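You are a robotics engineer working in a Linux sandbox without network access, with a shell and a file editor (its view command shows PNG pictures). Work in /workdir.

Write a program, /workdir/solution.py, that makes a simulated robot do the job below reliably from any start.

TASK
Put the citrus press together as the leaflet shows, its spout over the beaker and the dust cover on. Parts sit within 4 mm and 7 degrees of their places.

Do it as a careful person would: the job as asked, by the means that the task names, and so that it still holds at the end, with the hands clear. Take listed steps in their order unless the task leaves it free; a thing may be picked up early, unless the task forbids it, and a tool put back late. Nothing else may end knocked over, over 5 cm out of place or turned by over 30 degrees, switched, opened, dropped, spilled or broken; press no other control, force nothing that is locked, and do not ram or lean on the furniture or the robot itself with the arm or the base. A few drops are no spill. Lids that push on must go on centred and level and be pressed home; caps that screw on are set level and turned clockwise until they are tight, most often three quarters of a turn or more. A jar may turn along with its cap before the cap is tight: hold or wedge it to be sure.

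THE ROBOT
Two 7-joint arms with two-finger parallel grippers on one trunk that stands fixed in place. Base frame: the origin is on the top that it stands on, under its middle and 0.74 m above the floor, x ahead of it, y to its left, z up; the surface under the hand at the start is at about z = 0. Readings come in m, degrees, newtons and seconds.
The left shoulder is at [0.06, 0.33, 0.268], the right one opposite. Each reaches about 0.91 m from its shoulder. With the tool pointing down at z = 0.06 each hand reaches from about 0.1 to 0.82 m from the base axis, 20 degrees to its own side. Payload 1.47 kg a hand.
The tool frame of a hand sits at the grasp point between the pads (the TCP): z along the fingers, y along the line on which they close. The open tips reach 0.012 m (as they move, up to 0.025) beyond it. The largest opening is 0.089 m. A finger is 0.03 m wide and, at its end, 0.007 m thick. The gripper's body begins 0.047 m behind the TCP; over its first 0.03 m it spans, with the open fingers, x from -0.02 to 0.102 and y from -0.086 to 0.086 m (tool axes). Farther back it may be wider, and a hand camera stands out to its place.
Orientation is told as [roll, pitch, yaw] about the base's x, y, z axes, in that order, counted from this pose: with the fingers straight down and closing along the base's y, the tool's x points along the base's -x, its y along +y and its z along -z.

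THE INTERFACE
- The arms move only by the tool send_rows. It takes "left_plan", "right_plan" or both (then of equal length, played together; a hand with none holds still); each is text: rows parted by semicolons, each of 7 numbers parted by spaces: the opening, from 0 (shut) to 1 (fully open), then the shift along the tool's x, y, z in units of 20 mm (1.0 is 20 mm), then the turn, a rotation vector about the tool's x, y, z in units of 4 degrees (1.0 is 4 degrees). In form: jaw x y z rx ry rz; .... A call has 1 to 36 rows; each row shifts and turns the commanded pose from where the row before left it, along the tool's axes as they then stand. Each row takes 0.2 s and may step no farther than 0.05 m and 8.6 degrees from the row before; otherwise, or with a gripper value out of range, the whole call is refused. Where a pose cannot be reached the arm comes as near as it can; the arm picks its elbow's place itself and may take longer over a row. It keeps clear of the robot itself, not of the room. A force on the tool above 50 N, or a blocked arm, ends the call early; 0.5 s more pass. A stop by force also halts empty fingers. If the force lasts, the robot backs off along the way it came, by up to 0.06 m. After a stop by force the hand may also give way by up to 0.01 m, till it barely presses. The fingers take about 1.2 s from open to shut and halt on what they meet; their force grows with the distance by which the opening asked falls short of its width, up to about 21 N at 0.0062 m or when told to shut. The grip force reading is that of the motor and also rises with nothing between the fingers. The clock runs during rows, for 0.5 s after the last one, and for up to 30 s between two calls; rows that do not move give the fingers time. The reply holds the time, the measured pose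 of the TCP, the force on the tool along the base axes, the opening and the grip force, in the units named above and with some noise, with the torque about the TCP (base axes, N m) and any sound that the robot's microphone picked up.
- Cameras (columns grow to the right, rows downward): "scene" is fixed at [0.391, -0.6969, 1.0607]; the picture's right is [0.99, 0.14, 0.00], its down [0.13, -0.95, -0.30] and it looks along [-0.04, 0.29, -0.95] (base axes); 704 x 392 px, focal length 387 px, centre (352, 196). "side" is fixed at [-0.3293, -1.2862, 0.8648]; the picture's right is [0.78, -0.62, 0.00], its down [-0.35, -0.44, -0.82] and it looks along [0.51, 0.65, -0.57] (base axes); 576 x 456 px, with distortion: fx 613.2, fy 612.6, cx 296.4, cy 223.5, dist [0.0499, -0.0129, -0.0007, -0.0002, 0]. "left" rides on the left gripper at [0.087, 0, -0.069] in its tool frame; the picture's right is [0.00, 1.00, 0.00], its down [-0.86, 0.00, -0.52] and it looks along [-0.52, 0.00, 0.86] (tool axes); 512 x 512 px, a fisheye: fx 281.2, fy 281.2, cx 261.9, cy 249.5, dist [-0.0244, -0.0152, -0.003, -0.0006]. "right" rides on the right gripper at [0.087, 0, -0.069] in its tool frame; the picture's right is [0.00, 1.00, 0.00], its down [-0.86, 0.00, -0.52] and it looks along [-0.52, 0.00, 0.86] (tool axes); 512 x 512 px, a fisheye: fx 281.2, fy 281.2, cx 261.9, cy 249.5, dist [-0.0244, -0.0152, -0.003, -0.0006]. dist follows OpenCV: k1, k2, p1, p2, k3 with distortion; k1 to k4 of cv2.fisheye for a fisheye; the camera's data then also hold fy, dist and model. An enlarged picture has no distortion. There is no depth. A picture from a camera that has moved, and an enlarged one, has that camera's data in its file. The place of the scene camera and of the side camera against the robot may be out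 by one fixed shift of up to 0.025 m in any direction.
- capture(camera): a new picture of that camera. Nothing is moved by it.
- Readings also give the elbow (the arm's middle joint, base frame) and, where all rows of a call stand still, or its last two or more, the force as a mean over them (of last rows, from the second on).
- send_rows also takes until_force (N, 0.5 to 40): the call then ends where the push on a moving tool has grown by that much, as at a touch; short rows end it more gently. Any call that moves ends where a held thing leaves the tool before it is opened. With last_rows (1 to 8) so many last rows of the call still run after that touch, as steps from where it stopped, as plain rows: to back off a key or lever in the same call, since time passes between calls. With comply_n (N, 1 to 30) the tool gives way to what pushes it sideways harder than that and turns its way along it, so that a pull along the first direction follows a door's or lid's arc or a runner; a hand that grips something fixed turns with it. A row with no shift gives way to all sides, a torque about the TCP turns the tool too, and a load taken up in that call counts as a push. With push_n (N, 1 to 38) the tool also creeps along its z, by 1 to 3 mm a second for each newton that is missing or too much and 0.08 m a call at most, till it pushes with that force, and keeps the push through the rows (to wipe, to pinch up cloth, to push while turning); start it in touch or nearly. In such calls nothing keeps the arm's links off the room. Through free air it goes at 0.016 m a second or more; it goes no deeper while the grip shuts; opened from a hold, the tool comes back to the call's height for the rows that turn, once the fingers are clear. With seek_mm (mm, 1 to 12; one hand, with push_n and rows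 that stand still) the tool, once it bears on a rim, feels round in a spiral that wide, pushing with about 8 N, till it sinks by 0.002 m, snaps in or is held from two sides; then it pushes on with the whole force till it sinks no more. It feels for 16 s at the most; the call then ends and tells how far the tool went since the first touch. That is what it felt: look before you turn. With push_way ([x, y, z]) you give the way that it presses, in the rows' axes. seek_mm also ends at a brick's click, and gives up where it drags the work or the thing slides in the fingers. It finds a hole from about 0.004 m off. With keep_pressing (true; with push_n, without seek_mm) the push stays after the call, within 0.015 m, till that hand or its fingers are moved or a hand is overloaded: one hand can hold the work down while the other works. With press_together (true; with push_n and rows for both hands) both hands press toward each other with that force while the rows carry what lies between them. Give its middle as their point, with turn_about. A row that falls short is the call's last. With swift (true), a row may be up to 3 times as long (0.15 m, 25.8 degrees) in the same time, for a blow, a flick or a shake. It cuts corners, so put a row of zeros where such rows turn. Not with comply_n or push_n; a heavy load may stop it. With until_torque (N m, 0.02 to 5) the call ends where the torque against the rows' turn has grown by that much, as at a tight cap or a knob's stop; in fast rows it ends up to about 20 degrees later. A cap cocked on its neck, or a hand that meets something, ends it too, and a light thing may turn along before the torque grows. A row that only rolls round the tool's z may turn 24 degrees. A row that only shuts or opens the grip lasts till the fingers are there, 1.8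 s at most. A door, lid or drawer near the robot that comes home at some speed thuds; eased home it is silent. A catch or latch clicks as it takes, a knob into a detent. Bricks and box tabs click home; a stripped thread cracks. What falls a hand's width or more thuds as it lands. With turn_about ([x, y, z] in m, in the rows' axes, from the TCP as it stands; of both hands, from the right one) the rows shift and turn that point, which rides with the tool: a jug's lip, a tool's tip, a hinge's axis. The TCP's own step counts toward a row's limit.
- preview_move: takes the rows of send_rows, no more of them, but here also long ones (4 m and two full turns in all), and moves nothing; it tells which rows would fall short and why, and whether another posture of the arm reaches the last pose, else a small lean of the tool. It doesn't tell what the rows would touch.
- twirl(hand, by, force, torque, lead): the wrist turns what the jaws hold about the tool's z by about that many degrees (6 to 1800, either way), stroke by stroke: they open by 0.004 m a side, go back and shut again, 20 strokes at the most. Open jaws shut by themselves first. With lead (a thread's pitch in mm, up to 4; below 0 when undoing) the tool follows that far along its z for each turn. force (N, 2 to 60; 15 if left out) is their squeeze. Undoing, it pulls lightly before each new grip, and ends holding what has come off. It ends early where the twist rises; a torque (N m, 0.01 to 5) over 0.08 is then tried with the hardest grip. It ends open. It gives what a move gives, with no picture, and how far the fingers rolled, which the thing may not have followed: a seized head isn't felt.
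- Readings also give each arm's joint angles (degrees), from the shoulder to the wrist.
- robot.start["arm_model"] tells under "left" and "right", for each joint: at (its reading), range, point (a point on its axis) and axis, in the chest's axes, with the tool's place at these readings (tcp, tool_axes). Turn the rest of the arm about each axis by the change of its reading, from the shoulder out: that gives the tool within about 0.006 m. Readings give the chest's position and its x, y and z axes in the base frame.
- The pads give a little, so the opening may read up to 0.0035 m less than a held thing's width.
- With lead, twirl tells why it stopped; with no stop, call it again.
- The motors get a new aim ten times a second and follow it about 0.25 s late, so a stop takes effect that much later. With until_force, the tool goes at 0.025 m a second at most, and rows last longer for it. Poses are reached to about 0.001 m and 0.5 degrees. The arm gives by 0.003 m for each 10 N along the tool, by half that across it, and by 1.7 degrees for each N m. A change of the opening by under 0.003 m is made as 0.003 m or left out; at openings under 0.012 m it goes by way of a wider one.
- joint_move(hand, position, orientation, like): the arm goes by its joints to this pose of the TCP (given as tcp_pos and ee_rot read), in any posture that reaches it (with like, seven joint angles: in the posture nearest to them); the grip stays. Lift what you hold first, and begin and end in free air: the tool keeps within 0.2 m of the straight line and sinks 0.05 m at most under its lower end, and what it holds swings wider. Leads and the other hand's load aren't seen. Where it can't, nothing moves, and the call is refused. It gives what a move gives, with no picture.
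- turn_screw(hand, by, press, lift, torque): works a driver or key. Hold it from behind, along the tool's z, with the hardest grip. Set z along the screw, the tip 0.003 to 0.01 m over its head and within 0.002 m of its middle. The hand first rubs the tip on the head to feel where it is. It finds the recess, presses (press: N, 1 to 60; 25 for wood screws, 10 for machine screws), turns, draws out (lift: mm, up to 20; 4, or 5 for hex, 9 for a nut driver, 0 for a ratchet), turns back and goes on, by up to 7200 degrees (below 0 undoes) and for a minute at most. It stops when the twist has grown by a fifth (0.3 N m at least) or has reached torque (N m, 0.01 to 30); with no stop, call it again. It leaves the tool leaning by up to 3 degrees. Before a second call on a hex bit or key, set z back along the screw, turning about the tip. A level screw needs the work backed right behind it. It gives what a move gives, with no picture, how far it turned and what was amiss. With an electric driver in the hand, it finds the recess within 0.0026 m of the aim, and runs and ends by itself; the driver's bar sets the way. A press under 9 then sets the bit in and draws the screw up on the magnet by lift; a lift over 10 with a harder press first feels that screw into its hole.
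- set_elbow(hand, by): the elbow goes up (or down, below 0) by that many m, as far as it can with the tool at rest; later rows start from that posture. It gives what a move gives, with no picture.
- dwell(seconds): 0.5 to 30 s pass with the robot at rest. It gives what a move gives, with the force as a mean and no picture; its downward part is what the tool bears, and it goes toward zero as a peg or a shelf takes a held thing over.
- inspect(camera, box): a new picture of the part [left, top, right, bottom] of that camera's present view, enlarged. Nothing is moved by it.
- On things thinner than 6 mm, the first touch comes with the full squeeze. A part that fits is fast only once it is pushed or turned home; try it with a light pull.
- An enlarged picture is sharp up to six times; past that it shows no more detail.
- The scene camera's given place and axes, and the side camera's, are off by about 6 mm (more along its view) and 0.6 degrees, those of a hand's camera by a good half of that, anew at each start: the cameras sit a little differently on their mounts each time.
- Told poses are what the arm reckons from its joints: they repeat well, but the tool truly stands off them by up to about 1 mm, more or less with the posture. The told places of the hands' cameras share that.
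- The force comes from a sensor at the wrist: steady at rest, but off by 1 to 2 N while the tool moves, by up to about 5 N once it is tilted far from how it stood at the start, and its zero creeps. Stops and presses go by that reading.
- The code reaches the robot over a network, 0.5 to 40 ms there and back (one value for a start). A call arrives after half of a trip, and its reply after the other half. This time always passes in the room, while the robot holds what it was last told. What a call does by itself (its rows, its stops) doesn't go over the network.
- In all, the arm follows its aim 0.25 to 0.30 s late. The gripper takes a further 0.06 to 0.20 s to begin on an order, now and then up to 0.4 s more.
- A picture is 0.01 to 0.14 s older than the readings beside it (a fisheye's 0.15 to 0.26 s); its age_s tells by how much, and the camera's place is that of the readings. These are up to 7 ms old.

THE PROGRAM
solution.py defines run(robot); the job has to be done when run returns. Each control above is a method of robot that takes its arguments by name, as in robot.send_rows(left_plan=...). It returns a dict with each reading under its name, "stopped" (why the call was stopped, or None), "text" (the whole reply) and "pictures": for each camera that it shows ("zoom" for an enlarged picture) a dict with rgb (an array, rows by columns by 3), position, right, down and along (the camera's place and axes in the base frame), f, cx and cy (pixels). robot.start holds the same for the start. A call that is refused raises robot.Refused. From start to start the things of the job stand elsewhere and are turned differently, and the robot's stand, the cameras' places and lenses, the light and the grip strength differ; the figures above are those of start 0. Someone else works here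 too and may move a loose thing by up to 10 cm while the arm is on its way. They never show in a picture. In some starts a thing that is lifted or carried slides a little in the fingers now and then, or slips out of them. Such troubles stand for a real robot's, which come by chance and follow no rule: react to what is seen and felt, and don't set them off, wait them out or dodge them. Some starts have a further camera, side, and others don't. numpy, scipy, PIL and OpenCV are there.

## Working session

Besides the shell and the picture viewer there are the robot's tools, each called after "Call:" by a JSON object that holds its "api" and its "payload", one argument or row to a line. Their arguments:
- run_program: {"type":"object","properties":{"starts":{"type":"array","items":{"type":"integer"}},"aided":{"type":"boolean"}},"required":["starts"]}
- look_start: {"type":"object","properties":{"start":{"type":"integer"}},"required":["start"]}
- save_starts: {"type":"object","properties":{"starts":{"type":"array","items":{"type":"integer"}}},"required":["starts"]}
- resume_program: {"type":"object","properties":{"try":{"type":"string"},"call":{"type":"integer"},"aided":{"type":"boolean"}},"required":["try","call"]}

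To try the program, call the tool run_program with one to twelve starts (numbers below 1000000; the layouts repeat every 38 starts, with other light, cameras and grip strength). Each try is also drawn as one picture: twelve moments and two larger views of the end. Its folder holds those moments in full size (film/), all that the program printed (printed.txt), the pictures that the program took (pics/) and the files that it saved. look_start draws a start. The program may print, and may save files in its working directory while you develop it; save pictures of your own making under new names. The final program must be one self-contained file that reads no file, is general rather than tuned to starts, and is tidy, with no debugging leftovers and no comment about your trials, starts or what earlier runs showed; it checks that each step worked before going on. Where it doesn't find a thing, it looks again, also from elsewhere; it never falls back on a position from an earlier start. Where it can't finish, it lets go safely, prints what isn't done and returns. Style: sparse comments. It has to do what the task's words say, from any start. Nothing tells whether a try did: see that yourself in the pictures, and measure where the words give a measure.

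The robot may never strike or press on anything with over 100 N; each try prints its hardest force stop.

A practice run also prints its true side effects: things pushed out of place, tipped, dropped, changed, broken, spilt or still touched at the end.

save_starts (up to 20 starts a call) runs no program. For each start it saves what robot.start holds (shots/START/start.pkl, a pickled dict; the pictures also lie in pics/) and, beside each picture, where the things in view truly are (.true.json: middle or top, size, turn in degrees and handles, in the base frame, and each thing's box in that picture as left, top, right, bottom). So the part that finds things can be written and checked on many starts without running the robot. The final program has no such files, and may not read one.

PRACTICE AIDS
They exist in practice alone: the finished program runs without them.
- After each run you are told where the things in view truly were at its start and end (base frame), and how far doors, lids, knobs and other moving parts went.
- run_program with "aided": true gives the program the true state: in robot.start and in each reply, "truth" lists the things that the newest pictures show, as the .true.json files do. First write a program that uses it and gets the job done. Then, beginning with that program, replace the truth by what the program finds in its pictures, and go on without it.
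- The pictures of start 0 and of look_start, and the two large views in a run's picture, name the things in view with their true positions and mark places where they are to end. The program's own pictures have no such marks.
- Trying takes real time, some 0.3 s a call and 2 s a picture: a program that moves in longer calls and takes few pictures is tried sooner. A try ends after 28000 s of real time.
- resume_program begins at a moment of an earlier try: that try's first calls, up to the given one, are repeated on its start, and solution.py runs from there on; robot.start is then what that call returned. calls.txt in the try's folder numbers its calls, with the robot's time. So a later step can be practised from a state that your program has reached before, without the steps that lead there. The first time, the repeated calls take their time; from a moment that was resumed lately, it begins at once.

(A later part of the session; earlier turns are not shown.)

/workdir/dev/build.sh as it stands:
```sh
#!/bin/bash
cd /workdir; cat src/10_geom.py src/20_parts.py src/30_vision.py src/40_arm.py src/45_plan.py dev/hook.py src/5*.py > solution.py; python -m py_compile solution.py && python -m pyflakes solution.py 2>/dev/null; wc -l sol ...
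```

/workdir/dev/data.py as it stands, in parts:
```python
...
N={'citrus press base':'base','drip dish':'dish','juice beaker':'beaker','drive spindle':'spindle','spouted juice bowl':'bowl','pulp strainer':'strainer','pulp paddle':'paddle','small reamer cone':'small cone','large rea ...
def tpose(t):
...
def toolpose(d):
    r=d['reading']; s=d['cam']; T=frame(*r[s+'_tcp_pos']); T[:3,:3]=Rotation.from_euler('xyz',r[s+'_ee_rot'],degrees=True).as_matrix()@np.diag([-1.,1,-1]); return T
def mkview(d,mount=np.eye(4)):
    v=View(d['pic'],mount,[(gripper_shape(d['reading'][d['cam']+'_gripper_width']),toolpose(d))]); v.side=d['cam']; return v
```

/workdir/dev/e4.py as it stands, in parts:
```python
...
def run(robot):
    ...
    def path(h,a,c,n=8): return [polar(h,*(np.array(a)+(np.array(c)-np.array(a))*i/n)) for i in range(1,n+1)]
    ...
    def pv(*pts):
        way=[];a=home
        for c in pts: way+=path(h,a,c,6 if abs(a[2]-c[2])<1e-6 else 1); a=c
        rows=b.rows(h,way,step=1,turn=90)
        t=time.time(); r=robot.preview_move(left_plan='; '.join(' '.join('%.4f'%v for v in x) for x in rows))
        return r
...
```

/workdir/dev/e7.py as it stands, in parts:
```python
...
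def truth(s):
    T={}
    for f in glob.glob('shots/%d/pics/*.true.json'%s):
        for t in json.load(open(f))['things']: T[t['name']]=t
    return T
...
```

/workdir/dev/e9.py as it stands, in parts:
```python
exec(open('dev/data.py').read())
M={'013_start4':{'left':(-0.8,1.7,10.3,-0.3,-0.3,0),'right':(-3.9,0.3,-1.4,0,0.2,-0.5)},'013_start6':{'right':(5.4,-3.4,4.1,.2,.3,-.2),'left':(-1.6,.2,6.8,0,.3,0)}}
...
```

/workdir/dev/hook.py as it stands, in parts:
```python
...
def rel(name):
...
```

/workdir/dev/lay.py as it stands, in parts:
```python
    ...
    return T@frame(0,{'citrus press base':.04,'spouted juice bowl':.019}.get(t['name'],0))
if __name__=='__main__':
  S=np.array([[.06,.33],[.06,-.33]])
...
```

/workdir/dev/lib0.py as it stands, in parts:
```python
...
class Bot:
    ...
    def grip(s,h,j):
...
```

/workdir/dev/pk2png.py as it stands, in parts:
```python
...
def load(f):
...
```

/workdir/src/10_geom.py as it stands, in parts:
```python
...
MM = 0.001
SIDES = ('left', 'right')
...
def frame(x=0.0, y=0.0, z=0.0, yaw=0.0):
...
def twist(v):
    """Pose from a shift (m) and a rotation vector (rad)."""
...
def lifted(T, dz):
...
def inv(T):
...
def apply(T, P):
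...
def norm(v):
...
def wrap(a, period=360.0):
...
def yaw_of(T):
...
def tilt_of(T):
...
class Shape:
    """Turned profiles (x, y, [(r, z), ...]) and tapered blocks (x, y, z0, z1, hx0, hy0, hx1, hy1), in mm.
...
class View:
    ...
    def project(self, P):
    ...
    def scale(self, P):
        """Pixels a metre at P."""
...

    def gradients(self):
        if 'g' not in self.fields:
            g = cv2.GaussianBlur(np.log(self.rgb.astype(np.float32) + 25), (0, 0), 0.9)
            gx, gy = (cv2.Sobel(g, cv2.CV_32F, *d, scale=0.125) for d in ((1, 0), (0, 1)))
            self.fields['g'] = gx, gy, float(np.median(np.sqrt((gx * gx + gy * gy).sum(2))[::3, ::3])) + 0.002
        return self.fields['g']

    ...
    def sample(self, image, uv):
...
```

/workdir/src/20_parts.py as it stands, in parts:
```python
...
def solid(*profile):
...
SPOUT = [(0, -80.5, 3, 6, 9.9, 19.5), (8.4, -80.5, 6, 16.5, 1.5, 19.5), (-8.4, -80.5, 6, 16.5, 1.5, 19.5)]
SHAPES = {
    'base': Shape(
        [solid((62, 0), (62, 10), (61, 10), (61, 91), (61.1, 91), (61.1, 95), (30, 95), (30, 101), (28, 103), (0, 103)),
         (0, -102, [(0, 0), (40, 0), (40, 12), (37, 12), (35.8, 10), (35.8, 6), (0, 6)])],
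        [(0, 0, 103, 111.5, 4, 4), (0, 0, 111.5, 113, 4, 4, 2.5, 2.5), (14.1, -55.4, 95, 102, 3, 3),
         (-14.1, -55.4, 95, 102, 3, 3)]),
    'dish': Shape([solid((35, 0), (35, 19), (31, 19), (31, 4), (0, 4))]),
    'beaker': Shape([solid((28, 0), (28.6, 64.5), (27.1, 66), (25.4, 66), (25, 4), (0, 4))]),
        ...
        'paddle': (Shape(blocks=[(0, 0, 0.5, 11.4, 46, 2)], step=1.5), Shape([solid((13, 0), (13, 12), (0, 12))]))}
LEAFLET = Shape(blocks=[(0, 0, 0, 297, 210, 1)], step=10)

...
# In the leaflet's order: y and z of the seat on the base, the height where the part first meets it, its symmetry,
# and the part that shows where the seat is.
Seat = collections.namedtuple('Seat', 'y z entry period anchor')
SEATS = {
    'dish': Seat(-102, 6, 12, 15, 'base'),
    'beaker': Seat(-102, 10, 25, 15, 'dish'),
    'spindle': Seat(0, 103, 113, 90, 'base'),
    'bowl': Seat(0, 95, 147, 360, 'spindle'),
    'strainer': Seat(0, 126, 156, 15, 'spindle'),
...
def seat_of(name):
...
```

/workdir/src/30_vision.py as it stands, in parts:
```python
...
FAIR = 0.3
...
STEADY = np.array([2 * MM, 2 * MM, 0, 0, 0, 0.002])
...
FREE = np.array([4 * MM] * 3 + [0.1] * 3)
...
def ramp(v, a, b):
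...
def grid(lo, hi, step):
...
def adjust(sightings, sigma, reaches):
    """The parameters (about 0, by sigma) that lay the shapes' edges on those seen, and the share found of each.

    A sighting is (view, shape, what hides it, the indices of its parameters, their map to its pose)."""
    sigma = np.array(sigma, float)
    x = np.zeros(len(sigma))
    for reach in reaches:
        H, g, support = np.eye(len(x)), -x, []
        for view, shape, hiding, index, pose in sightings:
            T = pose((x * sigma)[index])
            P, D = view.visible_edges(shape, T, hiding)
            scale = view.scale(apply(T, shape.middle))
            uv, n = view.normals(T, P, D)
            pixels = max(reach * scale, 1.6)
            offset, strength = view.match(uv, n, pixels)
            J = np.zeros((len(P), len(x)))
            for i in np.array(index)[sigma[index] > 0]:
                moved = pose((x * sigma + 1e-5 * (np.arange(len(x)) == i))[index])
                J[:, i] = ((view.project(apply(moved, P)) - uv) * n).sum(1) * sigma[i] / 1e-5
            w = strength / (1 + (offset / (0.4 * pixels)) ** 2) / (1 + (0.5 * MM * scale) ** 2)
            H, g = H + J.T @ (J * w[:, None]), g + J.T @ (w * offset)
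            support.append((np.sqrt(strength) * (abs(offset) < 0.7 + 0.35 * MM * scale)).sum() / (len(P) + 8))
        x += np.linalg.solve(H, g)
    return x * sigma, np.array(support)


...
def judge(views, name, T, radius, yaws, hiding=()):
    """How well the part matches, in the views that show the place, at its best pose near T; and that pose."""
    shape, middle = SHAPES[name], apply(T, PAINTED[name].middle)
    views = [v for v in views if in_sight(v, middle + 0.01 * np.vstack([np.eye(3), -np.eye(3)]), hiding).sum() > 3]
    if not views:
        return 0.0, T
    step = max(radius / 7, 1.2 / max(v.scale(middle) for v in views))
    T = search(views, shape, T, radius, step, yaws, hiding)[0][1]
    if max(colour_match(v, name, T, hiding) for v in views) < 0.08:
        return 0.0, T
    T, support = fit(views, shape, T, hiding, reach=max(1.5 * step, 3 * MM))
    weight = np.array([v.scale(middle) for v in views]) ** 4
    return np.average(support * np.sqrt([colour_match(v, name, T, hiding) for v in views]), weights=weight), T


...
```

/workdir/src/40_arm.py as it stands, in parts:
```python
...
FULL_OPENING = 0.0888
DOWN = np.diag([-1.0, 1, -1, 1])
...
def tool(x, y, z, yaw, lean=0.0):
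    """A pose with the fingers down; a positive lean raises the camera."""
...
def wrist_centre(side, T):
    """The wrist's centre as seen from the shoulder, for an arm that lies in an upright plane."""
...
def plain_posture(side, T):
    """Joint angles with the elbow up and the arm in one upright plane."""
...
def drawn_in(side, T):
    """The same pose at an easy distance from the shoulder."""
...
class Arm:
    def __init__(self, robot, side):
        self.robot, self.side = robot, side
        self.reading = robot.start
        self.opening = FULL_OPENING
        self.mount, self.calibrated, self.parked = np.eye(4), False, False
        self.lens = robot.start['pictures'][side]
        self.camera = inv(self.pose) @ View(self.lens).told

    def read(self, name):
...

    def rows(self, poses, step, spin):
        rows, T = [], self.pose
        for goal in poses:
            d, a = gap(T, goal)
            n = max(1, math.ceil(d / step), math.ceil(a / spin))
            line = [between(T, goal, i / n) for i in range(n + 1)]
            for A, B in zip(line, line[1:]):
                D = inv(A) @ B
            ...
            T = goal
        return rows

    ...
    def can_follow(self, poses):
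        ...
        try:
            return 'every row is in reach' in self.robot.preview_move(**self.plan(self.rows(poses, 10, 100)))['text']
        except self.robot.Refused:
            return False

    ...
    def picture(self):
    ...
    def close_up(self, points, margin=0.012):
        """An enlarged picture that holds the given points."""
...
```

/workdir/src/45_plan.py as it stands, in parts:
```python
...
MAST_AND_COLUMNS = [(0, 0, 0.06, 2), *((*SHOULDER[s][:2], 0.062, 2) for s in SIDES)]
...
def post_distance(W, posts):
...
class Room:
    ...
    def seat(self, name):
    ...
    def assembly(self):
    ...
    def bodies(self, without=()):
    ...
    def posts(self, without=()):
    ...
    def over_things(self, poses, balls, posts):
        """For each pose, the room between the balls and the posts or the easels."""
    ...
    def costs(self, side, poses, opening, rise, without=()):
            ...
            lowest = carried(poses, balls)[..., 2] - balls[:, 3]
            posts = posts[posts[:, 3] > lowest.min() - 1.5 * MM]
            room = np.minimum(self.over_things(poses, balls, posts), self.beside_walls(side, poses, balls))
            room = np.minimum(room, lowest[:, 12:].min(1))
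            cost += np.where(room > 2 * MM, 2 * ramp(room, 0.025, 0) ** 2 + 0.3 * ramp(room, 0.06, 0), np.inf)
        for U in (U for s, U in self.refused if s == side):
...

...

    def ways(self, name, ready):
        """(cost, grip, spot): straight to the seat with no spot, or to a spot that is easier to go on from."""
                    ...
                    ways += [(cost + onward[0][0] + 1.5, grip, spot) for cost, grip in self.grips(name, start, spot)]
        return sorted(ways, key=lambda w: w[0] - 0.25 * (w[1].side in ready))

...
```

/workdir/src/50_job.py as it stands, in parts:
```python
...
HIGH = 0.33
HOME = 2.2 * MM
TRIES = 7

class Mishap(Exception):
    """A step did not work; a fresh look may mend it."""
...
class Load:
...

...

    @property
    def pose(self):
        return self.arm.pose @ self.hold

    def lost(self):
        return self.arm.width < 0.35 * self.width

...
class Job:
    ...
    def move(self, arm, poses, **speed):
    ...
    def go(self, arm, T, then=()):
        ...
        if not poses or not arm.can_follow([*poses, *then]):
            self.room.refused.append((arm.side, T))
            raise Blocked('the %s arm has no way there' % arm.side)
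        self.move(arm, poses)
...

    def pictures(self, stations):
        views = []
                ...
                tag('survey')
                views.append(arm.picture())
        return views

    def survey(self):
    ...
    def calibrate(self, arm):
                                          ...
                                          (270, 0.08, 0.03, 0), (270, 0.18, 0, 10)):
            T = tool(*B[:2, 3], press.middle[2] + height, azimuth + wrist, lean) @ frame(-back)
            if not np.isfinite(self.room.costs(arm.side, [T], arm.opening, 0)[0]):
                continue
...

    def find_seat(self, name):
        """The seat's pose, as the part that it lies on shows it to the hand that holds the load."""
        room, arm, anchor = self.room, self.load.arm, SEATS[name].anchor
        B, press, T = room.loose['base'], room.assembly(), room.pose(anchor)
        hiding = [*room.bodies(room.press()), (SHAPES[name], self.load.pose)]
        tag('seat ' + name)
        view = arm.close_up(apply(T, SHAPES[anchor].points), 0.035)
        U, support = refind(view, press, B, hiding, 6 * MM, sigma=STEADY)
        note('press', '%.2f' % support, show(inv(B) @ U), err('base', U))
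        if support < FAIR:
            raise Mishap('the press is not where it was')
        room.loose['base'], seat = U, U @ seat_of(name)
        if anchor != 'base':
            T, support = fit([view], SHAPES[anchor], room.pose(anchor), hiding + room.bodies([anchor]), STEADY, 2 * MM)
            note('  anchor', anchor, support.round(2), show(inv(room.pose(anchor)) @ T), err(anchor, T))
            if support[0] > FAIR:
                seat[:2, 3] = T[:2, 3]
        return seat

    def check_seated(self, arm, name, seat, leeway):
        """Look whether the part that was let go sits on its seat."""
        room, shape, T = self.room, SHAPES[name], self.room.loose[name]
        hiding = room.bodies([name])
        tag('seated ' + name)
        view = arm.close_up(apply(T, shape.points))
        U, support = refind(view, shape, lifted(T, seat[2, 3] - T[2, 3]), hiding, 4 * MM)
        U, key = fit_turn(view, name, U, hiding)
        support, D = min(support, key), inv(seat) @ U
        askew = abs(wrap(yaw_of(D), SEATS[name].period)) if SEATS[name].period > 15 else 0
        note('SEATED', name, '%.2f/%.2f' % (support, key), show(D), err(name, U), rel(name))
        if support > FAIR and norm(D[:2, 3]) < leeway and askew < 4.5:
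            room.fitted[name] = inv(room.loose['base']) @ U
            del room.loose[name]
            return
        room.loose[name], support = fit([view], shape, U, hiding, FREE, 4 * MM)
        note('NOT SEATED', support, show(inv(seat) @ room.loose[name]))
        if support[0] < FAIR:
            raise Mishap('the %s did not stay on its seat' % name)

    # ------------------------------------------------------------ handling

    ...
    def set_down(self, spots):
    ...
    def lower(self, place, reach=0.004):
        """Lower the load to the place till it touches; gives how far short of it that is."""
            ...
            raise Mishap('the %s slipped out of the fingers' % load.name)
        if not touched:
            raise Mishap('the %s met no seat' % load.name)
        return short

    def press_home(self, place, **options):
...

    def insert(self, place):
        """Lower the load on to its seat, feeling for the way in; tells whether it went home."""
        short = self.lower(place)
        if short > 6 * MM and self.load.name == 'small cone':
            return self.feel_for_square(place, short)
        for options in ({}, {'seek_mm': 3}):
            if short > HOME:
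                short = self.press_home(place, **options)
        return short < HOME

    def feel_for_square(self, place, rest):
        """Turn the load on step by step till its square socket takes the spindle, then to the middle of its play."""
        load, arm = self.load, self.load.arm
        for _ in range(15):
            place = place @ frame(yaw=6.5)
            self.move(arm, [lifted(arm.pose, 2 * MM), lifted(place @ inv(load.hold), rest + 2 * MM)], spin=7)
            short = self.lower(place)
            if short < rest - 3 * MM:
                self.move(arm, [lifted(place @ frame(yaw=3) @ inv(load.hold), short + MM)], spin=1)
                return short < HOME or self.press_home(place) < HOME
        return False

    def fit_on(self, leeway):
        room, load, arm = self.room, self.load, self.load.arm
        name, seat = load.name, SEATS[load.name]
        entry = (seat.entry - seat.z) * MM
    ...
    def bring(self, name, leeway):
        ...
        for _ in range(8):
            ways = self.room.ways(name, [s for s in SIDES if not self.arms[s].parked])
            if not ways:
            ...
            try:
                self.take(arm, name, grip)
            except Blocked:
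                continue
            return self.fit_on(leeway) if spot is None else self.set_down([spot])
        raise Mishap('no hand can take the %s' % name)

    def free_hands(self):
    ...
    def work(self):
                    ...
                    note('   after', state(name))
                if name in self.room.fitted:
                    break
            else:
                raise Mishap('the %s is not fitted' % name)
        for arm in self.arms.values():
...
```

View /workdir/tmp/a.png

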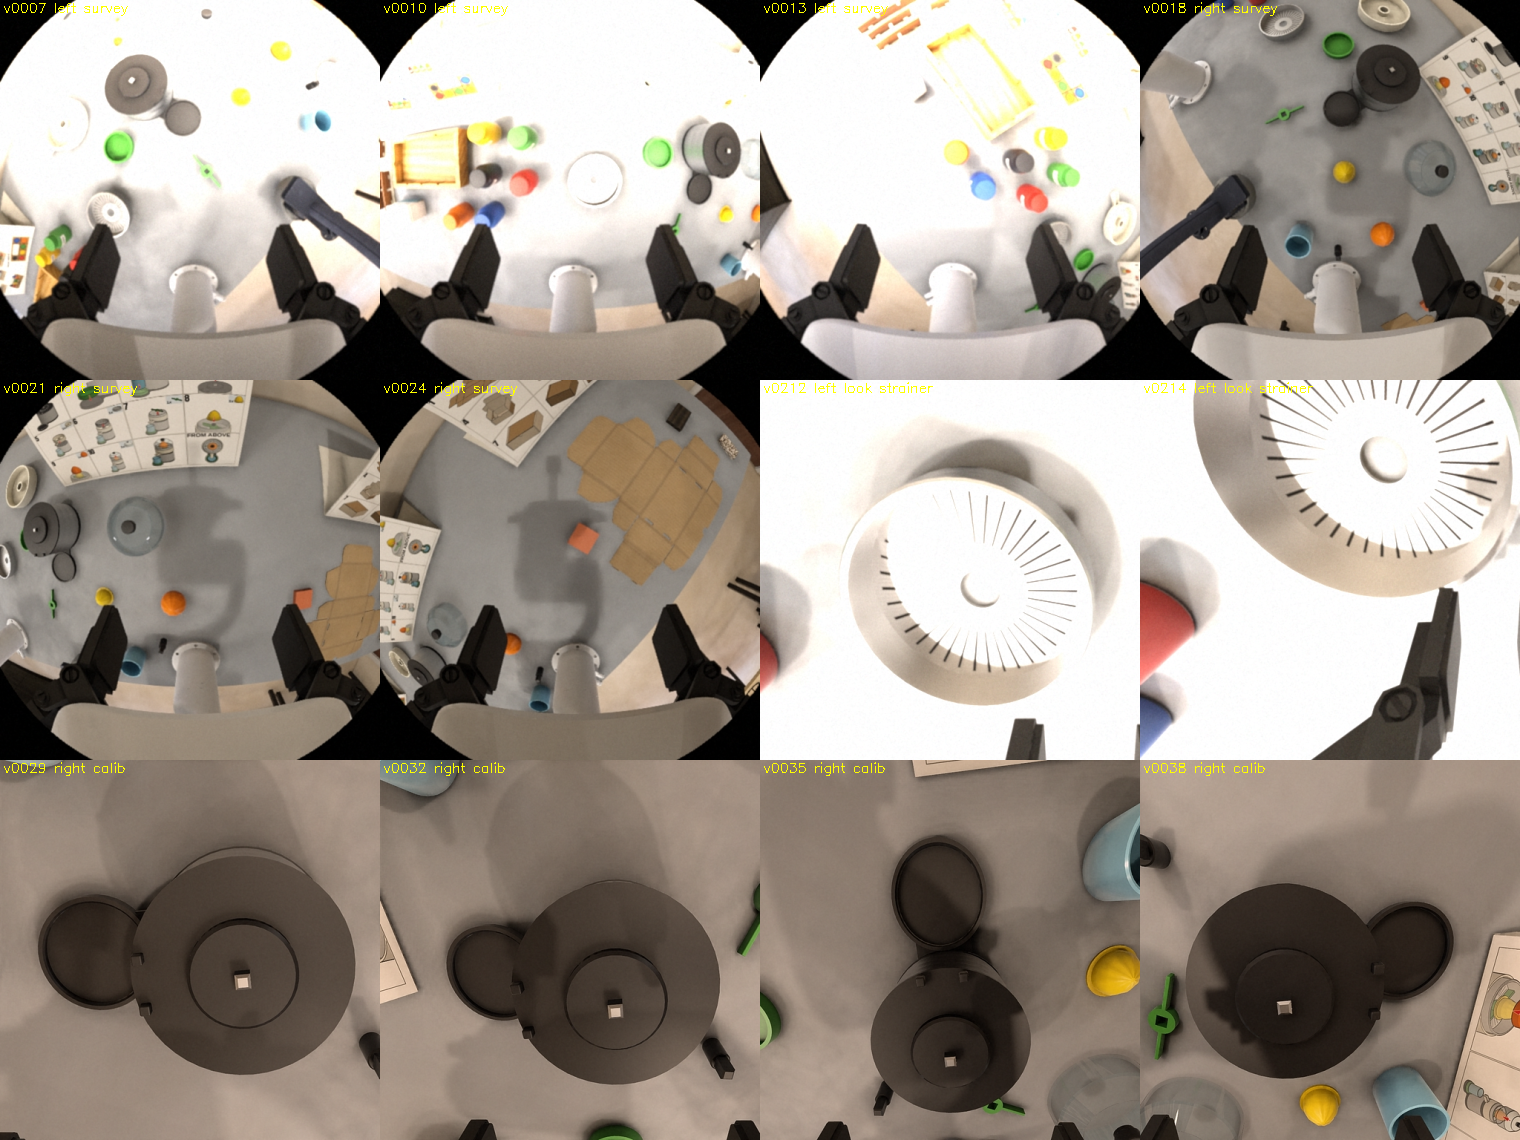

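```bash
cd /workdir; cat > dev/fake.py <<'E'
"""Kinematic stand-in: runs the job's planning with perfect sight."""
exec(open('dev/data.py').read())
import json
LOG=[]
def tag(t): pass
def note(*a): LOG.append(' '.join(map(str,a)))
def show(*a): return ''
err=rel=state=show
exec(compile(open('src/50_job.py').read(),'src/50_job.py','exec'))
def truth(s):
    T={}
    for f in glob.glob('shots/%d/pics/*.true.json'%s):
        for t in json.load(open(f))['things']: T[t['name']]=t
    return T
class Fake:
    class Refused(Exception): pass
    def __init__(s,k):
        s.start=pickle.load(open('shots/%d/start.pkl'%k,'rb')); s.r={a:b for a,b in s.start.items() if a!='pictures'}; s.r['stopped']=None; s.width=0.03; s.T={}; s.rows=0
    def put(s,side,T):
        s.r=dict(s.r); s.r[side+'_tcp_pos']=T[:3,3]; s.r[side+'_ee_rot']=Rotation.from_matrix(T[:3,:3]@DOWN[:3,:3]).as_euler('xyz',degrees=True)
    def poses(s,kw):
        side='left' if 'left_plan' in kw else 'right'; T=s.job.arms[side].pose; out=[]
        for row in kw[side+'_plan'].split(';'):
            v=np.array(row.split(),float); T=T@twist([*(v[1:4]*0.02),*np.radians(v[4:]*4)]); out.append(T)
        return side,out,v[0]
    def send_rows(s,**kw):
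        side,P,jaw=s.poses(kw); s.put(side,P[-1]); s.r[side+'_gripper_width']=jaw*FULL_OPENING if jaw else s.width; s.rows+=len(P)
        for a in s.job.arms.values(): a.reading=s.r
        return s.r
    def preview_move(s,**kw):
        side,P,_=s.poses(kw); w=[norm(wrist_centre(side,T)) for T in P]
        ok=0.1<min(w) and max(w)<0.646 and max(abs(plain_posture(side,T)[6]) for T in P)<175
        if not ok: note('preview',side,round(min(w),3),round(max(w),3),max(abs(plain_posture(side,T)[6]) for T in P))
        return {'text':'every row is in reach' if ok else 'no'}
    def joint_move(s,hand,position,orientation,like):
        T=frame(*position); T[:3,:3]=Rotation.from_euler('xyz',orientation,degrees=True).as_matrix()@DOWN[:3,:3]; s.put(hand,T)
        for a in s.job.arms.values(): a.reading=s.r
        return s.r
S7=np.array([0.7])
class V: mount=np.eye(4)
refind=lambda view,shape,T,*a,**k:(T,0.7)
fit=lambda views,shape,T,*a,**k:(T,S7)
fit_held=lambda view,name,hand,hold,usual:(hand@hold,0.7)
fit_turn=lambda view,name,T,*a:(T,1.0)
fit_in_depth=lambda view,shape,T:(T,S7)
search=lambda views,shape,T,*a,**k:[(1,T)]
calibrate=lambda s,bodies,v:({n:b[1] for n,b in bodies.items()},S7)
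Arm.close_up=lambda *a,**k:V()
_take=Job.take
def take(s,arm,name,grip): arm.robot.width=grip.width; _take(s,arm,name,grip)
Job.take=take
def play(k,change=None):
    LOG.clear(); tr=truth(k); r=Fake(k); job=r.job=Job(r); R=job.room
    def survey(*a):
        if not R.easels:
            R.loose={N[n]:tpose(t) for n,t in tr.items() if n in N}
            ys=[T[1,3] for T in R.loose.values()]; R.span=(min(ys),max(ys))
            t=tr.get('leaflet'); R.easels=[frame(*t['centre'][:2],0,t['yaw'])@frame(0,-.094) if t else frame(.532,-.607,0,-90)]
            if change: change(R)
    job.survey=survey
    try: job.work(); ok=len(R.fitted)==9
    except Mishap as m: note('FAILED',m); ok=False
    return ok,job
def shuffle(seed):
    def change(R):
        rng=np.random.default_rng(seed)
        for name in SEATS:
            for _ in range(30):
                a=rng.uniform(0,7); T=frame(*(rng.uniform(0.03,0.1)*np.array([np.cos(a),np.sin(a)])))@R.loose[name]@frame(yaw=rng.uniform(0,360))
                P=apply(T,SHAPES[name].points)*(1,1,0)
                if post_distance(P,np.vstack([R.posts([name]),np.array(MAST_AND_COLUMNS)+(0,0,.015,0)])).min()>0.02 and P[:,0].min()>0 and R.over_things([T],np.array([[0,0,0,norm(SHAPES[name].points[:,:2]).max()]]),np.zeros((0,4)))[0]>0.01: R.loose[name]=T; break
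    return change
if __name__=='__main__':
    for a in sys.argv[1:]:
        k=int(a); t0=time.time(); ok,job=play(k%20,shuffle(k) if k>=20 else None)
        W=[l.split() for l in LOG if l.startswith('WAY')]
        print(k,'ok' if ok else 'FAIL','%.0fs'%(time.time()-t0),job.arms['left'].robot.rows,' '.join(re.sub(r'WAY (\w\w)[a-z ]* (\S+) (.)\w+ (\S+) \d+ (.).*',lambda m:'%s:%s%s%s%s'%(m[1],m[3].upper(),m[2],'/'+m[4] if m[4]!='0' else '','>' if m[5]=='[' else ''),l) for l in LOG if l.startswith('WAY'))[:260]) if (re:=__import__('re')) else 0
        for l in [l for l in LOG if l.startswith(('MISHAP','preview','FAILED','NOTE'))][:5]: print('    ',l)
E
python3 - <<'E'
def sub(f,a,b):
    s=open(f).read(); assert s.count(a)==1,(f,a); open(f,'w').write(s.replace(a,b))
sub('/workdir/src/50_job.py',"""        if not touched:
            raise Mishap('the %s met no seat' % load.name)
""","")
sub('/workdir/src/50_job.py',"""            self.room.refused.append((arm.side, T))
""","""            note('NOTE blocked', bool(poses), show(arm.pose), show(T))
            self.room.refused.append((arm.side, T))
""")
E
python3 dev/fake.py 2 5 7 1 3
```

```text
2 ok 2s 1351 di:L1.7 be:R2.9/12 sp:R0.2 bo:L0.3 st:R0.1 pa:L0.3 sm:L0.4 la:L1.8/-12 co:L0.0
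5 ok 1s 1245 di:R0.7 be:R0.3 sp:L1.7/-12 bo:L0.2 st:L0.2 pa:R0.2 sm:R0.2 la:L0.2 co:L0.0
7 ok 1s 1265 di:R0.7 be:R0.3 sp:R0.1 bo:R0.8/12 st:R0.1 pa:L0.9 sm:L0.2 la:L0.5 co:L0.0
1 ok 1s 1241 di:R0.7 be:L0.8 sp:L0.1 bo:L0.4 st:L1.2/-12 pa:R0.2 sm:R0.2 la:R0.2 co:R0.0
3 ok 1s 1245 di:R0.7 be:R0.4 sp:R0.3 bo:L0.2 st:R0.1 pa:R0.3 sm:L0.6 la:L0.2 co:L0.1
```

```bash
cd /workdir; for s in 2 5 7; do grep -B7 -A1 "cannot be brought" runs/015_start$s/log.txt | head -9 | cut -c1-150; sed -n 53,58p runs/015_start$s/calls.txt | cut -c1-140; done; grep -h "WAY dish" runs/015_start[257]/log.txt
```

```text
[40 84s] calib view [0.73] (-0.7 2.6 0.3|0.0 0.0 0.1)
[43 87s] calib view [0.79] (-0.1 2.5 0.5|0.0 0.0 0.0)
[43 87s] calibrated left [0.8  0.74 0.74 0.72 0.79] (1.8 -3.7 -0.2|-0.3 -0.1 -0.0) ERR[-1.0 0.5 0.0 y0.3]
[50 97s] look dish 0.81/1.00 (-1.6 -0.2 0.0|0.0 0.0 0.0) ERR[-0.8 0.0 0.0]
[52 100s] look dish 0.76/1.00 (-0.5 0.2 0.0|0.0 0.0 -0.1) ERR[-1.3 0.2 0.0]
[55 104s] closed on dish width 7.7 off (0.6 0.9 0.5|0.3 0.2 -0.4) [0.  0.1 0.1]
[56 104s] ref [0.69] (-1.4 1.1 -0.7|-0.3 -0.2 0.5) bias (0.5 -0.2 0.7|0.0 0.0 -0.0)
[57 106s] MISHAP the dish cannot be brought there as it is held TRUE [0.19, -0.019, 0.04] z[0.03, 0.049] tilt 0 yaw -40.0
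[61 110s] load dish 0.68/0.69 width 7.1 (-0.6 0.3 -2.8|-0.0 -0.0 -0.0) ERR[-1.6 1.0 -0.2]
53 100.8 s send_rows
54 102.7 s send_rows
55 104.3 s send_rows
56 104.3 s inspect
57 105.9 s send_rows
58 107.5 s send_rows
[38 76s] calib view [0.77] (1.5 -2.2 1.2|0.0 0.0 -0.1)
[41 79s] calib view [0.82] (1.4 -1.5 0.7|0.0 0.0 -0.1)
[41 79s] calibrated right [0.8  0.79 0.76 0.77 0.8 ] (0.2 0.9 1.9|-0.1 0.2 -0.1) ERR[-0.7 0.2 0.0 y-0.3]
[48 90s] look dish 0.80/1.00 (-0.4 0.2 0.0|0.0 0.0 -0.0) ERR[-0.2 0.4 0.0]
[50 92s] look dish 0.79/1.00 (0.1 -0.0 0.0|0.0 0.0 -0.1) ERR[-0.1 0.3 0.0]
[53 96s] closed on dish width 7.3 off (0.4 -0.1 0.3|0.2 0.4 -0.0) [0.3 0.5 0. ]
[54 96s] ref [0.77] (-0.8 0.4 -0.4|-0.2 -0.4 0.1) bias (-0.1 0.3 0.3|-0.0 0.0 -0.0)
[55 98s] MISHAP the dish cannot be brought there as it is held TRUE [0.168, 0.079, 0.04] z[0.031, 0.05] tilt 0 yaw 179.0
[59 102s] load dish 0.73/0.74 width 7.3 (-0.2 0.1 0.0|-0.0 0.0 -0.0) ERR[0.1 -0.6 0.4]
53 96.2 s send_rows
54 96.2 s inspect
55 97.8 s send_rows
56 99.4 s send_rows
57 99.4 s preview_move
58 102.0 s send_rows
[38 85s] calib view [0.7] (-0.8 -1.9 1.4|0.0 0.0 0.0)
[41 89s] calib view [0.73] (-0.5 -2.3 1.7|0.0 0.0 0.1)
[41 89s] calibrated right [0.78 0.74 0.78 0.7  0.74] (0.4 -0.9 1.1|-0.3 0.2 -0.3) ERR[0.7 -1.2 0.0 y0.4]
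[48 99s] look dish 0.72/1.00 (-1.2 -1.1 0.0|0.0 0.0 -0.0) ERR[0.6 -0.2 0.0]
[50 101s] look dish 0.69/1.00 (0.1 -0.3 0.0|0.0 0.0 -0.1) ERR[0.7 -0.5 0.0]
[53 106s] closed on dish width 7.7 off (-0.4 0.2 0.3|0.2 0.0 0.3) [-0.1 -0.3  0.2]
[54 106s] ref [0.67] (-0.5 0.2 -0.4|-0.2 -0.0 -0.3) bias (-0.1 0.1 0.2|0.0 0.0 -0.0)
[55 108s] MISHAP the dish cannot be brought there as it is held TRUE [0.158, 0.079, 0.04] z[0.03, 0.049] tilt 0 yaw 164.0
[59 112s] load dish 0.65/0.65 width 7.7 (0.1 -0.2 0.7|-0.0 -0.0 0.0) ERR[0.7 -0.8 0.2]
53 105.8 s send_rows
54 105.8 s inspect
55 107.5 s send_rows
56 109.0 s send_rows
57 109.0 s preview_move
58 111.6 s send_rows
[24 33s] WAY dish 1.8 left 0 8 False
[88 147s] WAY dish 1.7 left 0 8 False
[24 32s] WAY dish 0.7 right 0 8 False
[86 139s] WAY dish 0.7 left 0 8 False
[148 244s] WAY dish 0.7 left 0 8 False
[24 35s] WAY dish 0.7 right 0 8 False
[86 150s] WAY dish 0.7 right 0 8 False
[131 239s] WAY dish 0.8 left 12 8 False
```

```bash
cd /workdir; ls shots | tr '\n' ' '; python3 - <<'E'
import pickle,glob,numpy as np,sys
sys.path.insert(0,'dev')
from pk2png import load
for f in sorted(glob.glob('shots/*/start.pkl'),key=lambda f:int(f.split('/')[1])):
    S=pickle.load(open(f,'rb')); o=[]
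    for c in ('left','right'):
        im=S['pictures'][c]['rgb'][60:280,130:380]; o.append('%3d/%2d%%'%(np.median(im),100*(im.min(2)>249).mean()))
    print(f.split('/')[1],*o,end=' | ')
print()
for r in sorted(glob.glob('runs/0[01][3589]_*')):
    o=[]
    for f in sorted(glob.glob(r+'/v*.pkl'))[:6]:
        im=load(f)['pic']['rgb'][60:280,130:380]; o.append('%3d/%2d%%'%(np.median(im),100*(im.min(2)>249).mean()))
    print(r,*o)
E
```

```text
0 1 10 11 12 13 14 15 16 17 18 19 2 3 4 5 6 7 8 9 0 128/ 0% 121/ 0% | 1 144/ 0% 121/ 0% | 2 107/ 0% 123/ 0% | 3 123/ 0% 102/ 0% | 4 112/ 0% 122/ 0% | 5 121/ 0% 110/ 0% | 6 137/ 0% 121/ 0% | 7 128/ 0% 111/ 0% | 8 136/ 0% 114/ 0% | 9 144/ 0% 116/ 0% | 10 110/ 0% 108/ 0% | 11 253/54% 122/ 0% | 12 116/ 0% 118/ 0% | 13 121/ 0% 111/ 0% | 14 137/ 0% 128/ 0% | 15 140/ 0%  98/ 0% | 16 121/ 0% 120/ 0% | 17 118/ 0% 119/ 0% | 18 124/ 0% 101/ 0% | 19 118/ 0% 114/ 0% | 
runs/003_start0
runs/005_start18
runs/008_start38 127/ 0% 120/ 0% 146/ 0% 119/ 0% 126/ 0% 132/ 0%
runs/008_start39 113/ 0% 126/ 0% 142/ 0% 114/ 0% 129/ 0% 111/ 0%
runs/008_start40 121/ 0% 135/ 0% 131/ 0% 111/ 0% 114/ 0% 106/ 0%
runs/008_start41 131/ 0% 140/ 0% 163/ 0% 127/ 0% 142/ 0% 137/ 0%
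runs/008_start42 131/ 0% 139/ 0% 156/ 0% 100/ 0% 105/ 0% 102/ 0%
runs/008_start43 122/ 0% 128/ 0% 152/ 0% 124/ 0% 116/ 0% 112/ 0%
runs/008_start44 153/ 0% 144/ 0% 160/ 0% 149/ 0% 152/ 0% 162/ 0%
runs/008_start45 122/ 0% 112/ 0% 139/ 0% 113/ 0% 106/ 0% 106/ 0%
runs/008_start46 141/ 0% 152/ 0% 176/ 0% 120/ 0% 148/ 0% 134/ 0%
runs/008_start47 134/ 0% 150/ 0% 161/ 0% 111/ 0% 121/ 0% 106/ 0%
runs/009_start4 124/ 0% 136/ 0% 154/ 0% 116/ 0% 115/ 0% 114/ 0%
runs/013_start4 124/ 0% 136/ 0% 154/ 0% 120/ 0% 116/ 0% 114/ 0%
runs/013_start6 153/ 0% 151/ 0% 159/ 0% 125/ 0% 130/ 0% 121/ 0%
runs/015_start0 140/ 0% 136/ 0% 180/ 0% 121/ 0% 117/ 0% 126/ 0%
runs/015_start11 253/61% 254/73% 254/69% 125/ 0% 132/ 0% 125/ 0%
runs/015_start13 148/ 0% 142/ 0% 178/ 0% 126/ 0% 112/ 0% 124/ 0%
runs/015_start16 110/ 0% 141/ 0% 151/ 0% 118/ 0% 110/ 0% 119/ 0%
runs/015_start2 123/ 0% 128/ 0% 143/ 0% 122/ 0% 123/ 0% 107/ 0%
runs/015_start5 106/ 0% 124/ 0% 136/ 0% 115/ 0% 122/ 0% 105/ 0%
runs/015_start7 140/ 0% 155/ 0% 163/ 0% 110/ 0% 111/ 0%  97/ 0%
runs/015_start8 129/ 0% 140/ 0% 156/ 0% 118/ 0% 122/ 0% 112/ 0%
```

```bash
cd /workdir; python3 - <<'E'
def sub(f,a,b):
    s=open(f).read(); assert s.count(a)==1,(f,a,s.count(a)); open(f,'w').write(s.replace(a,b))
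g,p,v,a,pl,j=['src/%s.py'%n for n in ('10_geom','20_parts','30_vision','40_arm','45_plan','50_job')]
# glare
sub(g,"""    def gradients(self):""","""    def glare(self, uv):
        \"\"\"Which of the points lie where the picture is burnt out.\"\"\"
        if 'white' not in self.fields:
            self.fields['white'] = cv2.erode((self.rgb.min(2) > 243).astype(np.uint8), np.ones((3, 3)))
        return self.sample(self.fields['white'], uv) > 0

    def gradients(self):""")
sub(v,"""            support.append((np.sqrt(strength) * (abs(offset) < 0.7 + 0.35 * MM * scale)).sum() / (len(P) + 8))""",
"""            found = np.sqrt(strength) * (abs(offset) < 0.7 + 0.35 * MM * scale)
            support.append(found.sum() / (len(P) + 8 - 0.6 * (view.glare(uv) & (found == 0)).sum()))""")
sub(v,"""    weight = np.array([v.scale(middle) for v in views]) ** 4
""","""    weight = [v.scale(middle) ** 4 * (1.02 - v.glare(v.project(apply(T, shape.points))).mean()) ** 2 for v in views]
""")
sub(v,"""    T, support = fit(views, shape, T, hiding, reach=max(1.5 * step, 3 * MM))
""","""    if len(yaws) > 1:
        T = search(views, shape, T, 2 * step, 0.7 * step, range(-8, 9, 2), hiding)[0][1]
    T, support = fit(views, shape, T, hiding, reach=max(1.5 * step, 3 * MM))
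""")
# anchors
sub(p,"""SHAPES = {
    'base': Shape(
        [solid((62, 0), (62, 10), (61, 10), (61, 91), (61.1, 91), (61.1, 95), (30, 95), (30, 101), (28, 103), (0, 103)),
         (0, -102, [(0, 0), (40, 0), (40, 12), (37, 12), (35.8, 10), (35.8, 6), (0, 6)])],
        [(0, 0, 103, 111.5, 4, 4), (0, 0, 111.5, 113, 4, 4, 2.5, 2.5), (14.1, -55.4, 95, 102, 3, 3),
         (-14.1, -55.4, 95, 102, 3, 3)]),
""","""TRAY = 0, -102, [(0, 0), (40, 0), (40, 12), (37, 12), (35.8, 10), (35.8, 6), (0, 6)]
BOSS = [(30, 95), (30, 101), (28, 103), (0, 103)]
DRIVE = [(0, 0, 103, 111.5, 4, 4), (0, 0, 111.5, 113, 4, 4, 2.5, 2.5)]
SHAPES = {
    'base': Shape([solid((62, 0), (62, 10), (61, 10), (61, 91), (61.1, 91), (61.1, 95), *BOSS), TRAY],
                  [*DRIVE, (14.1, -55.4, 95, 102, 3, 3), (-14.1, -55.4, 95, 102, 3, 3)]),
""")
sub(p,"""LEAFLET =""","""FEATURES = {'tray': Shape([TRAY]), 'drive': Shape([(0, 0, BOSS)], DRIVE, step=1.2)}
LEAFLET =""")
sub(p,"Seat(-102, 6, 12, 15, 'base')","Seat(-102, 6, 12, 15, 'tray')")
sub(p,"Seat(0, 103, 113, 90, 'base')","Seat(0, 103, 113, 90, 'drive')")
sub(p,"# and the part that shows","# and what shows")
# planning
sub(pl,"posts[:, 3] > lowest.min() - 1.5 * MM]","posts[:, 3] > lowest.min()]")
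sub(pl,"np.where(room > 2 * MM, 2 * ramp(room, 0.025, 0) ** 2 + 0.3 * ramp(room, 0.06, 0), np.inf)",
 "np.where(room > 0, 4 * ramp(room, 0.004, 0) + 2 * ramp(room, 0.025, 0) ** 2 + 0.3 * ramp(room, 0.06, 0), np.inf)")
sub(pl,"def ways(self, name, ready):","def ways(self, name, handicap):")
sub(pl,"w[0] - 0.25 * (w[1].side in ready))","w[0] + handicap[w[1].side])")
sub(a,"""        self.mount, self.calibrated, self.parked = np.eye(4), False, False
""","""        self.mount, self.calibrated, self.parked, self.glare = np.eye(4), False, False, 0.0
""")
sub(a,"""    def rows(self, poses""","""    @property
    def handicap(self):
        return 0.25 * self.parked + 0.3 * (not self.calibrated) + 2 * self.glare

    def rows(self, poses""")
sub(j,"self.room.ways(name, [s for s in SIDES if not self.arms[s].parked])","self.room.ways(name, {side: arm.handicap for side, arm in self.arms.items()})")
sub(j,"""                views.append(arm.picture())
""","""                views.append(arm.picture())
            arm.glare = views[-1].glare(grid((150, 80), (350, 280), 10)[..., :2]).mean()
""")
sub(j,"""            T = tool(*B[:2, 3], press.middle[2] + height, azimuth + wrist, lean) @ frame(-back)
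""","""            T = drawn_in(arm.side, tool(*B[:2, 3], press.middle[2] + height, azimuth + wrist, lean) @ frame(-back))
""")
s=open(j).read()
x=s.index("    def find_seat"); y=s.index("    # ------------------------------------------------------------ handling")
s=s[:x]+'''    def find_seat(self, name):
        """The seat's pose, as what lies around it shows it to the hand that holds the load."""
        room, arm, anchor = self.room, self.load.arm, SEATS[name].anchor
        B, press = room.loose['base'], room.assembly()
        shape, offset = (FEATURES[anchor], np.eye(4)) if anchor in FEATURES else (SHAPES[anchor], room.fitted[anchor])
        hiding = [*room.bodies(room.press()), (SHAPES[name], self.load.pose)]
        tag('seat ' + name)
        view = arm.close_up(apply(B @ offset, shape.points), 0.06)
        U, support = refind(view, press, B, hiding, 6 * MM, sigma=STEADY)
        turned, more = refind(view, press, U, hiding, 10 * MM, range(-8, 9, 2))
        note('press', '%.2f/%.2f' % (support, more), show(inv(B) @ U), err('base', U))
        if more > support + 0.07:
            U, support = turned, more
            note('NOTE turned', err('base', U))
        if support < FAIR:
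            raise Mishap('the press is not where it was')
        room.loose['base'] = U
        T, support = fit([view], shape, U @ offset, hiding + room.bodies([anchor]), STEADY, 2 * MM)
        note('  anchor', anchor, support.round(2), show(inv(U @ offset) @ T), err(anchor if anchor in SHAPES else 'base', T))
        return (T @ inv(offset) if anchor in FEATURES else frame(*T[:2, 3], 0, yaw_of(U)) @ frame(0, -SEATS[name].y * MM)) @ seat_of(name) \\
            if support[0] > FAIR else U @ seat_of(name)

    def check_seated(self, arm, name, seat, leeway):
        """Look whether the part that was let go sits on its seat."""
        room, shape, T = self.room, SHAPES[name], self.room.loose[name]
        hiding = room.bodies([name])
        tag('seated ' + name)
        view = arm.close_up(apply(T, shape.points))
        U, support = refind(view, shape, lifted(T, seat[2, 3] - T[2, 3]), hiding, 4 * MM)
        U, key = fit_turn(view, name, U, hiding)
        free, more = fit([view], shape, U, hiding, FREE, 4 * MM)
        D = inv(seat) @ U
        askew = abs(wrap(yaw_of(D), SEATS[name].period)) if SEATS[name].period > 15 else 0
        cocked = more[0] > support + 0.06 and (tilt_of(free) > 1.8 or free[2, 3] > U[2, 3] + 2 * MM)
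        note('SEATED', name, '%.2f/%.2f/%.2f' % (support, key, more[0]), show(D), show(inv(U) @ free), err(name, U), rel(name))
        if min(support, key) > FAIR and norm(D[:2, 3]) < leeway and askew < 4.5 and not cocked:
            room.fitted[name] = inv(room.loose['base']) @ U
            del room.loose[name]
            return
        room.loose[name] = free
        note('NOT SEATED', name, more, show(inv(seat) @ free), rel(name))
        if more[0] < FAIR:
            raise Mishap('the %s did not stay on its seat' % name)

'''+s[y:]
s=s.replace("""        return (T @ inv(offset) if anchor in FEATURES else frame(*T[:2, 3], 0, yaw_of(U)) @ frame(0, -SEATS[name].y * MM)) @ seat_of(name) \\
            if support[0] > FAIR else U @ seat_of(name)
""","""        seat = U @ seat_of(name)
        if support[0] > FAIR:
            seat[:2, 3] = (T @ seat_of(name) if anchor in FEATURES else T)[:2, 3]
        return seat
""")
x=s.index("    def insert(self"); y=s.index("    def fit_on")
s=s[:x]+'''    def insert(self, place):
        """Lower the load on to its seat, feeling for the way in; tells whether it went home."""
        short = self.lower(place)
        if self.load.name in KEY_TURNS and short > 3 * MM:
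            place, short = self.feel_for_key(place, short)
        for options in ({}, {'seek_mm': 3}):
            if short > HOME:
                short = self.press_home(place, **options)
        return short < HOME

    def feel_for_key(self, place, rest):
        """Try the load at several turns till it sinks; gives the place so turned and how far short of it that is."""
        load, arm = self.load, self.load.arm
        angles, onward = KEY_TURNS[load.name]
        for angle in angles:
            turned = place @ frame(yaw=angle)
            self.move(arm, [lifted(arm.pose, 2.5 * MM), lifted(turned @ inv(load.hold), rest + 2.5 * MM)], spin=7)
            short = self.lower(turned)
            if short < min(rest - 2 * MM, 5 * MM):
                turned = turned @ frame(yaw=onward)
                self.move(arm, [lifted(turned @ inv(load.hold), short + MM)], spin=1)
                break
        return turned, short

'''+s[y:]
s=s.replace("HOME = 2.2 * MM\n","""HOME = 1.8 * MM
# the turns at which to try a part that does not go on, and the further turn to the middle of its play
KEY_TURNS = {'small cone': (np.arange(6.5, 100, 6.5), 3), 'bowl': ((2, -2, 4, -4, 0), 0)}
""")
s=s.replace("""            try:
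                self.take(arm, name, grip)
            except Blocked:
                continue
            return self.fit_on(leeway) if spot is None else self.set_down([spot])
""","""            goal = self.room.loose[name] @ grip.tool
            try:
                self.take(arm, name, grip)
            except Blocked:
                continue
            finally:
                self.room.refused.append((arm.side, goal))
            return self.fit_on(leeway) if spot is None else self.set_down([spot])
""")
s=s.replace("""                if name in self.room.fitted:
                    break
""","""                if name in self.room.fitted:
                    self.room.refused.clear()
                    break
""")
open(j,'w').write(s)
E
sed -i 's/^class V: mount=np.eye(4)/class V: mount=np.eye(4)/' dev/fake.py; python3 dev/fake.py $(seq 0 19)
```

```text
0 ok 2s 1365 di:L1.1 be:R0.4 sp:R0.3 bo:R0.6 st:R0.1 pa:R1.6/-12 sm:R3.8/-35> sm:R0.2 la:R0.2 co:R0.1
1 ok 1s 1235 di:R0.7 be:R1.2/-12 sp:R0.6/-12 bo:L0.4 st:L1.2/-12 pa:R0.2 sm:R0.2 la:R0.2 co:R0.0
2 ok 2s 1309 di:L1.7 be:R2.9/12 sp:R0.2 bo:L0.3 st:R0.1 pa:L0.3 sm:L0.4 la:L1.8/-12 co:L0.0
3 ok 1s 1245 di:R0.7 be:R0.4 sp:R0.3 bo:L0.2 st:R0.1 pa:R0.3 sm:L0.6 la:L0.2 co:L0.1
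4 ok 1s 1232 di:L0.7 be:R0.4 sp:R0.2 bo:L0.2 st:L0.2 pa:L0.2 sm:L0.5 la:L0.2 co:L0.0
5 ok 1s 1245 di:R0.7 be:R0.3 sp:L1.7/-12 bo:L0.2 st:L0.2 pa:R0.2 sm:R0.2 la:L0.2 co:L0.0
6 ok 1s 1243 di:R0.6 be:R0.3 sp:R0.1 bo:L1.1 st:L0.2 pa:R0.2 sm:L0.2 la:R0.2 co:L0.2
7 ok 1s 1249 di:R0.7 be:R0.3 sp:R0.1 bo:R0.8/12 st:R0.1 pa:L0.9 sm:L0.2 la:L0.5 co:L0.0
8 ok 1s 1253 di:R0.7 be:R0.2 sp:R0.1 bo:R0.6 st:R0.1 pa:R0.3 sm:L0.3 la:L0.4 co:L0.0
     NOTE blocked False  
9 ok 1s 1236 di:L0.7 be:L0.4 sp:R0.3 bo:L0.2 st:R0.1 pa:L0.3 sm:R0.2 la:R0.2 co:R0.2
10 ok 1s 1222 di:R0.7 be:R0.6 sp:R0.4 bo:L0.4 st:L0.1 pa:L1.5/-12 sm:R1.9/-12 la:R0.2 co:R0.0
11 ok 2s 1377 di:R0.7 be:L0.5 sp:R3.8/-35> sp:R0.1 bo:R0.9/12 st:R0.2 pa:R0.3 sm:R0.2 la:L0.9/-12 co:R0.0
12 ok 1s 1238 di:R0.7 be:R0.3 sp:R0.2 bo:L1.2 st:L0.2 pa:L0.3 sm:L0.8/-12 la:L0.2 co:L0.0
13 ok 2s 1292 di:R0.6 be:R0.2 sp:R1.8/-12 bo:R0.1 st:R0.1 pa:R6.6/24> pa:R0.4 sm:R0.2 la:R0.2 co:R0.5
14 ok 1s 1270 di:L0.7 be:R0.4 sp:R0.2 bo:R0.4 st:R0.1 pa:R0.5 sm:R1.9/-12 la:R0.2 co:R0.0
15 ok 1s 1286 di:R0.8 be:L0.3 sp:L0.2 bo:L0.4 st:L0.3 pa:L2.3/-12 sm:R0.9 la:L0.4 co:L0.1
16 ok 4s 1381 di:R4.4/-35> di:L1.1 be:R0.5 sp:R0.1 bo:R0.7 st:R0.1 pa:R0.3 sm:R1.3/-12 la:R0.6/-12 co:R0.0
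17 ok 1s 1245 di:L0.7 be:R0.4 sp:L0.1 bo:L0.3 st:R0.1 pa:R0.3 sm:L0.2 la:L0.2 co:R0.0
18 ok 1s 1243 di:R0.7 be:R0.3 sp:L1.9/-12 bo:L0.2 st:L0.1 pa:R0.3 sm:R0.3 la:R0.2 co:R0.1
19 ok 1s 1247 di:R0.7 be:R0.5 sp:R0.3 bo:L0.3 st:L0.3 pa:L0.8 sm:L0.2 la:R0.2 co:R0.0
```

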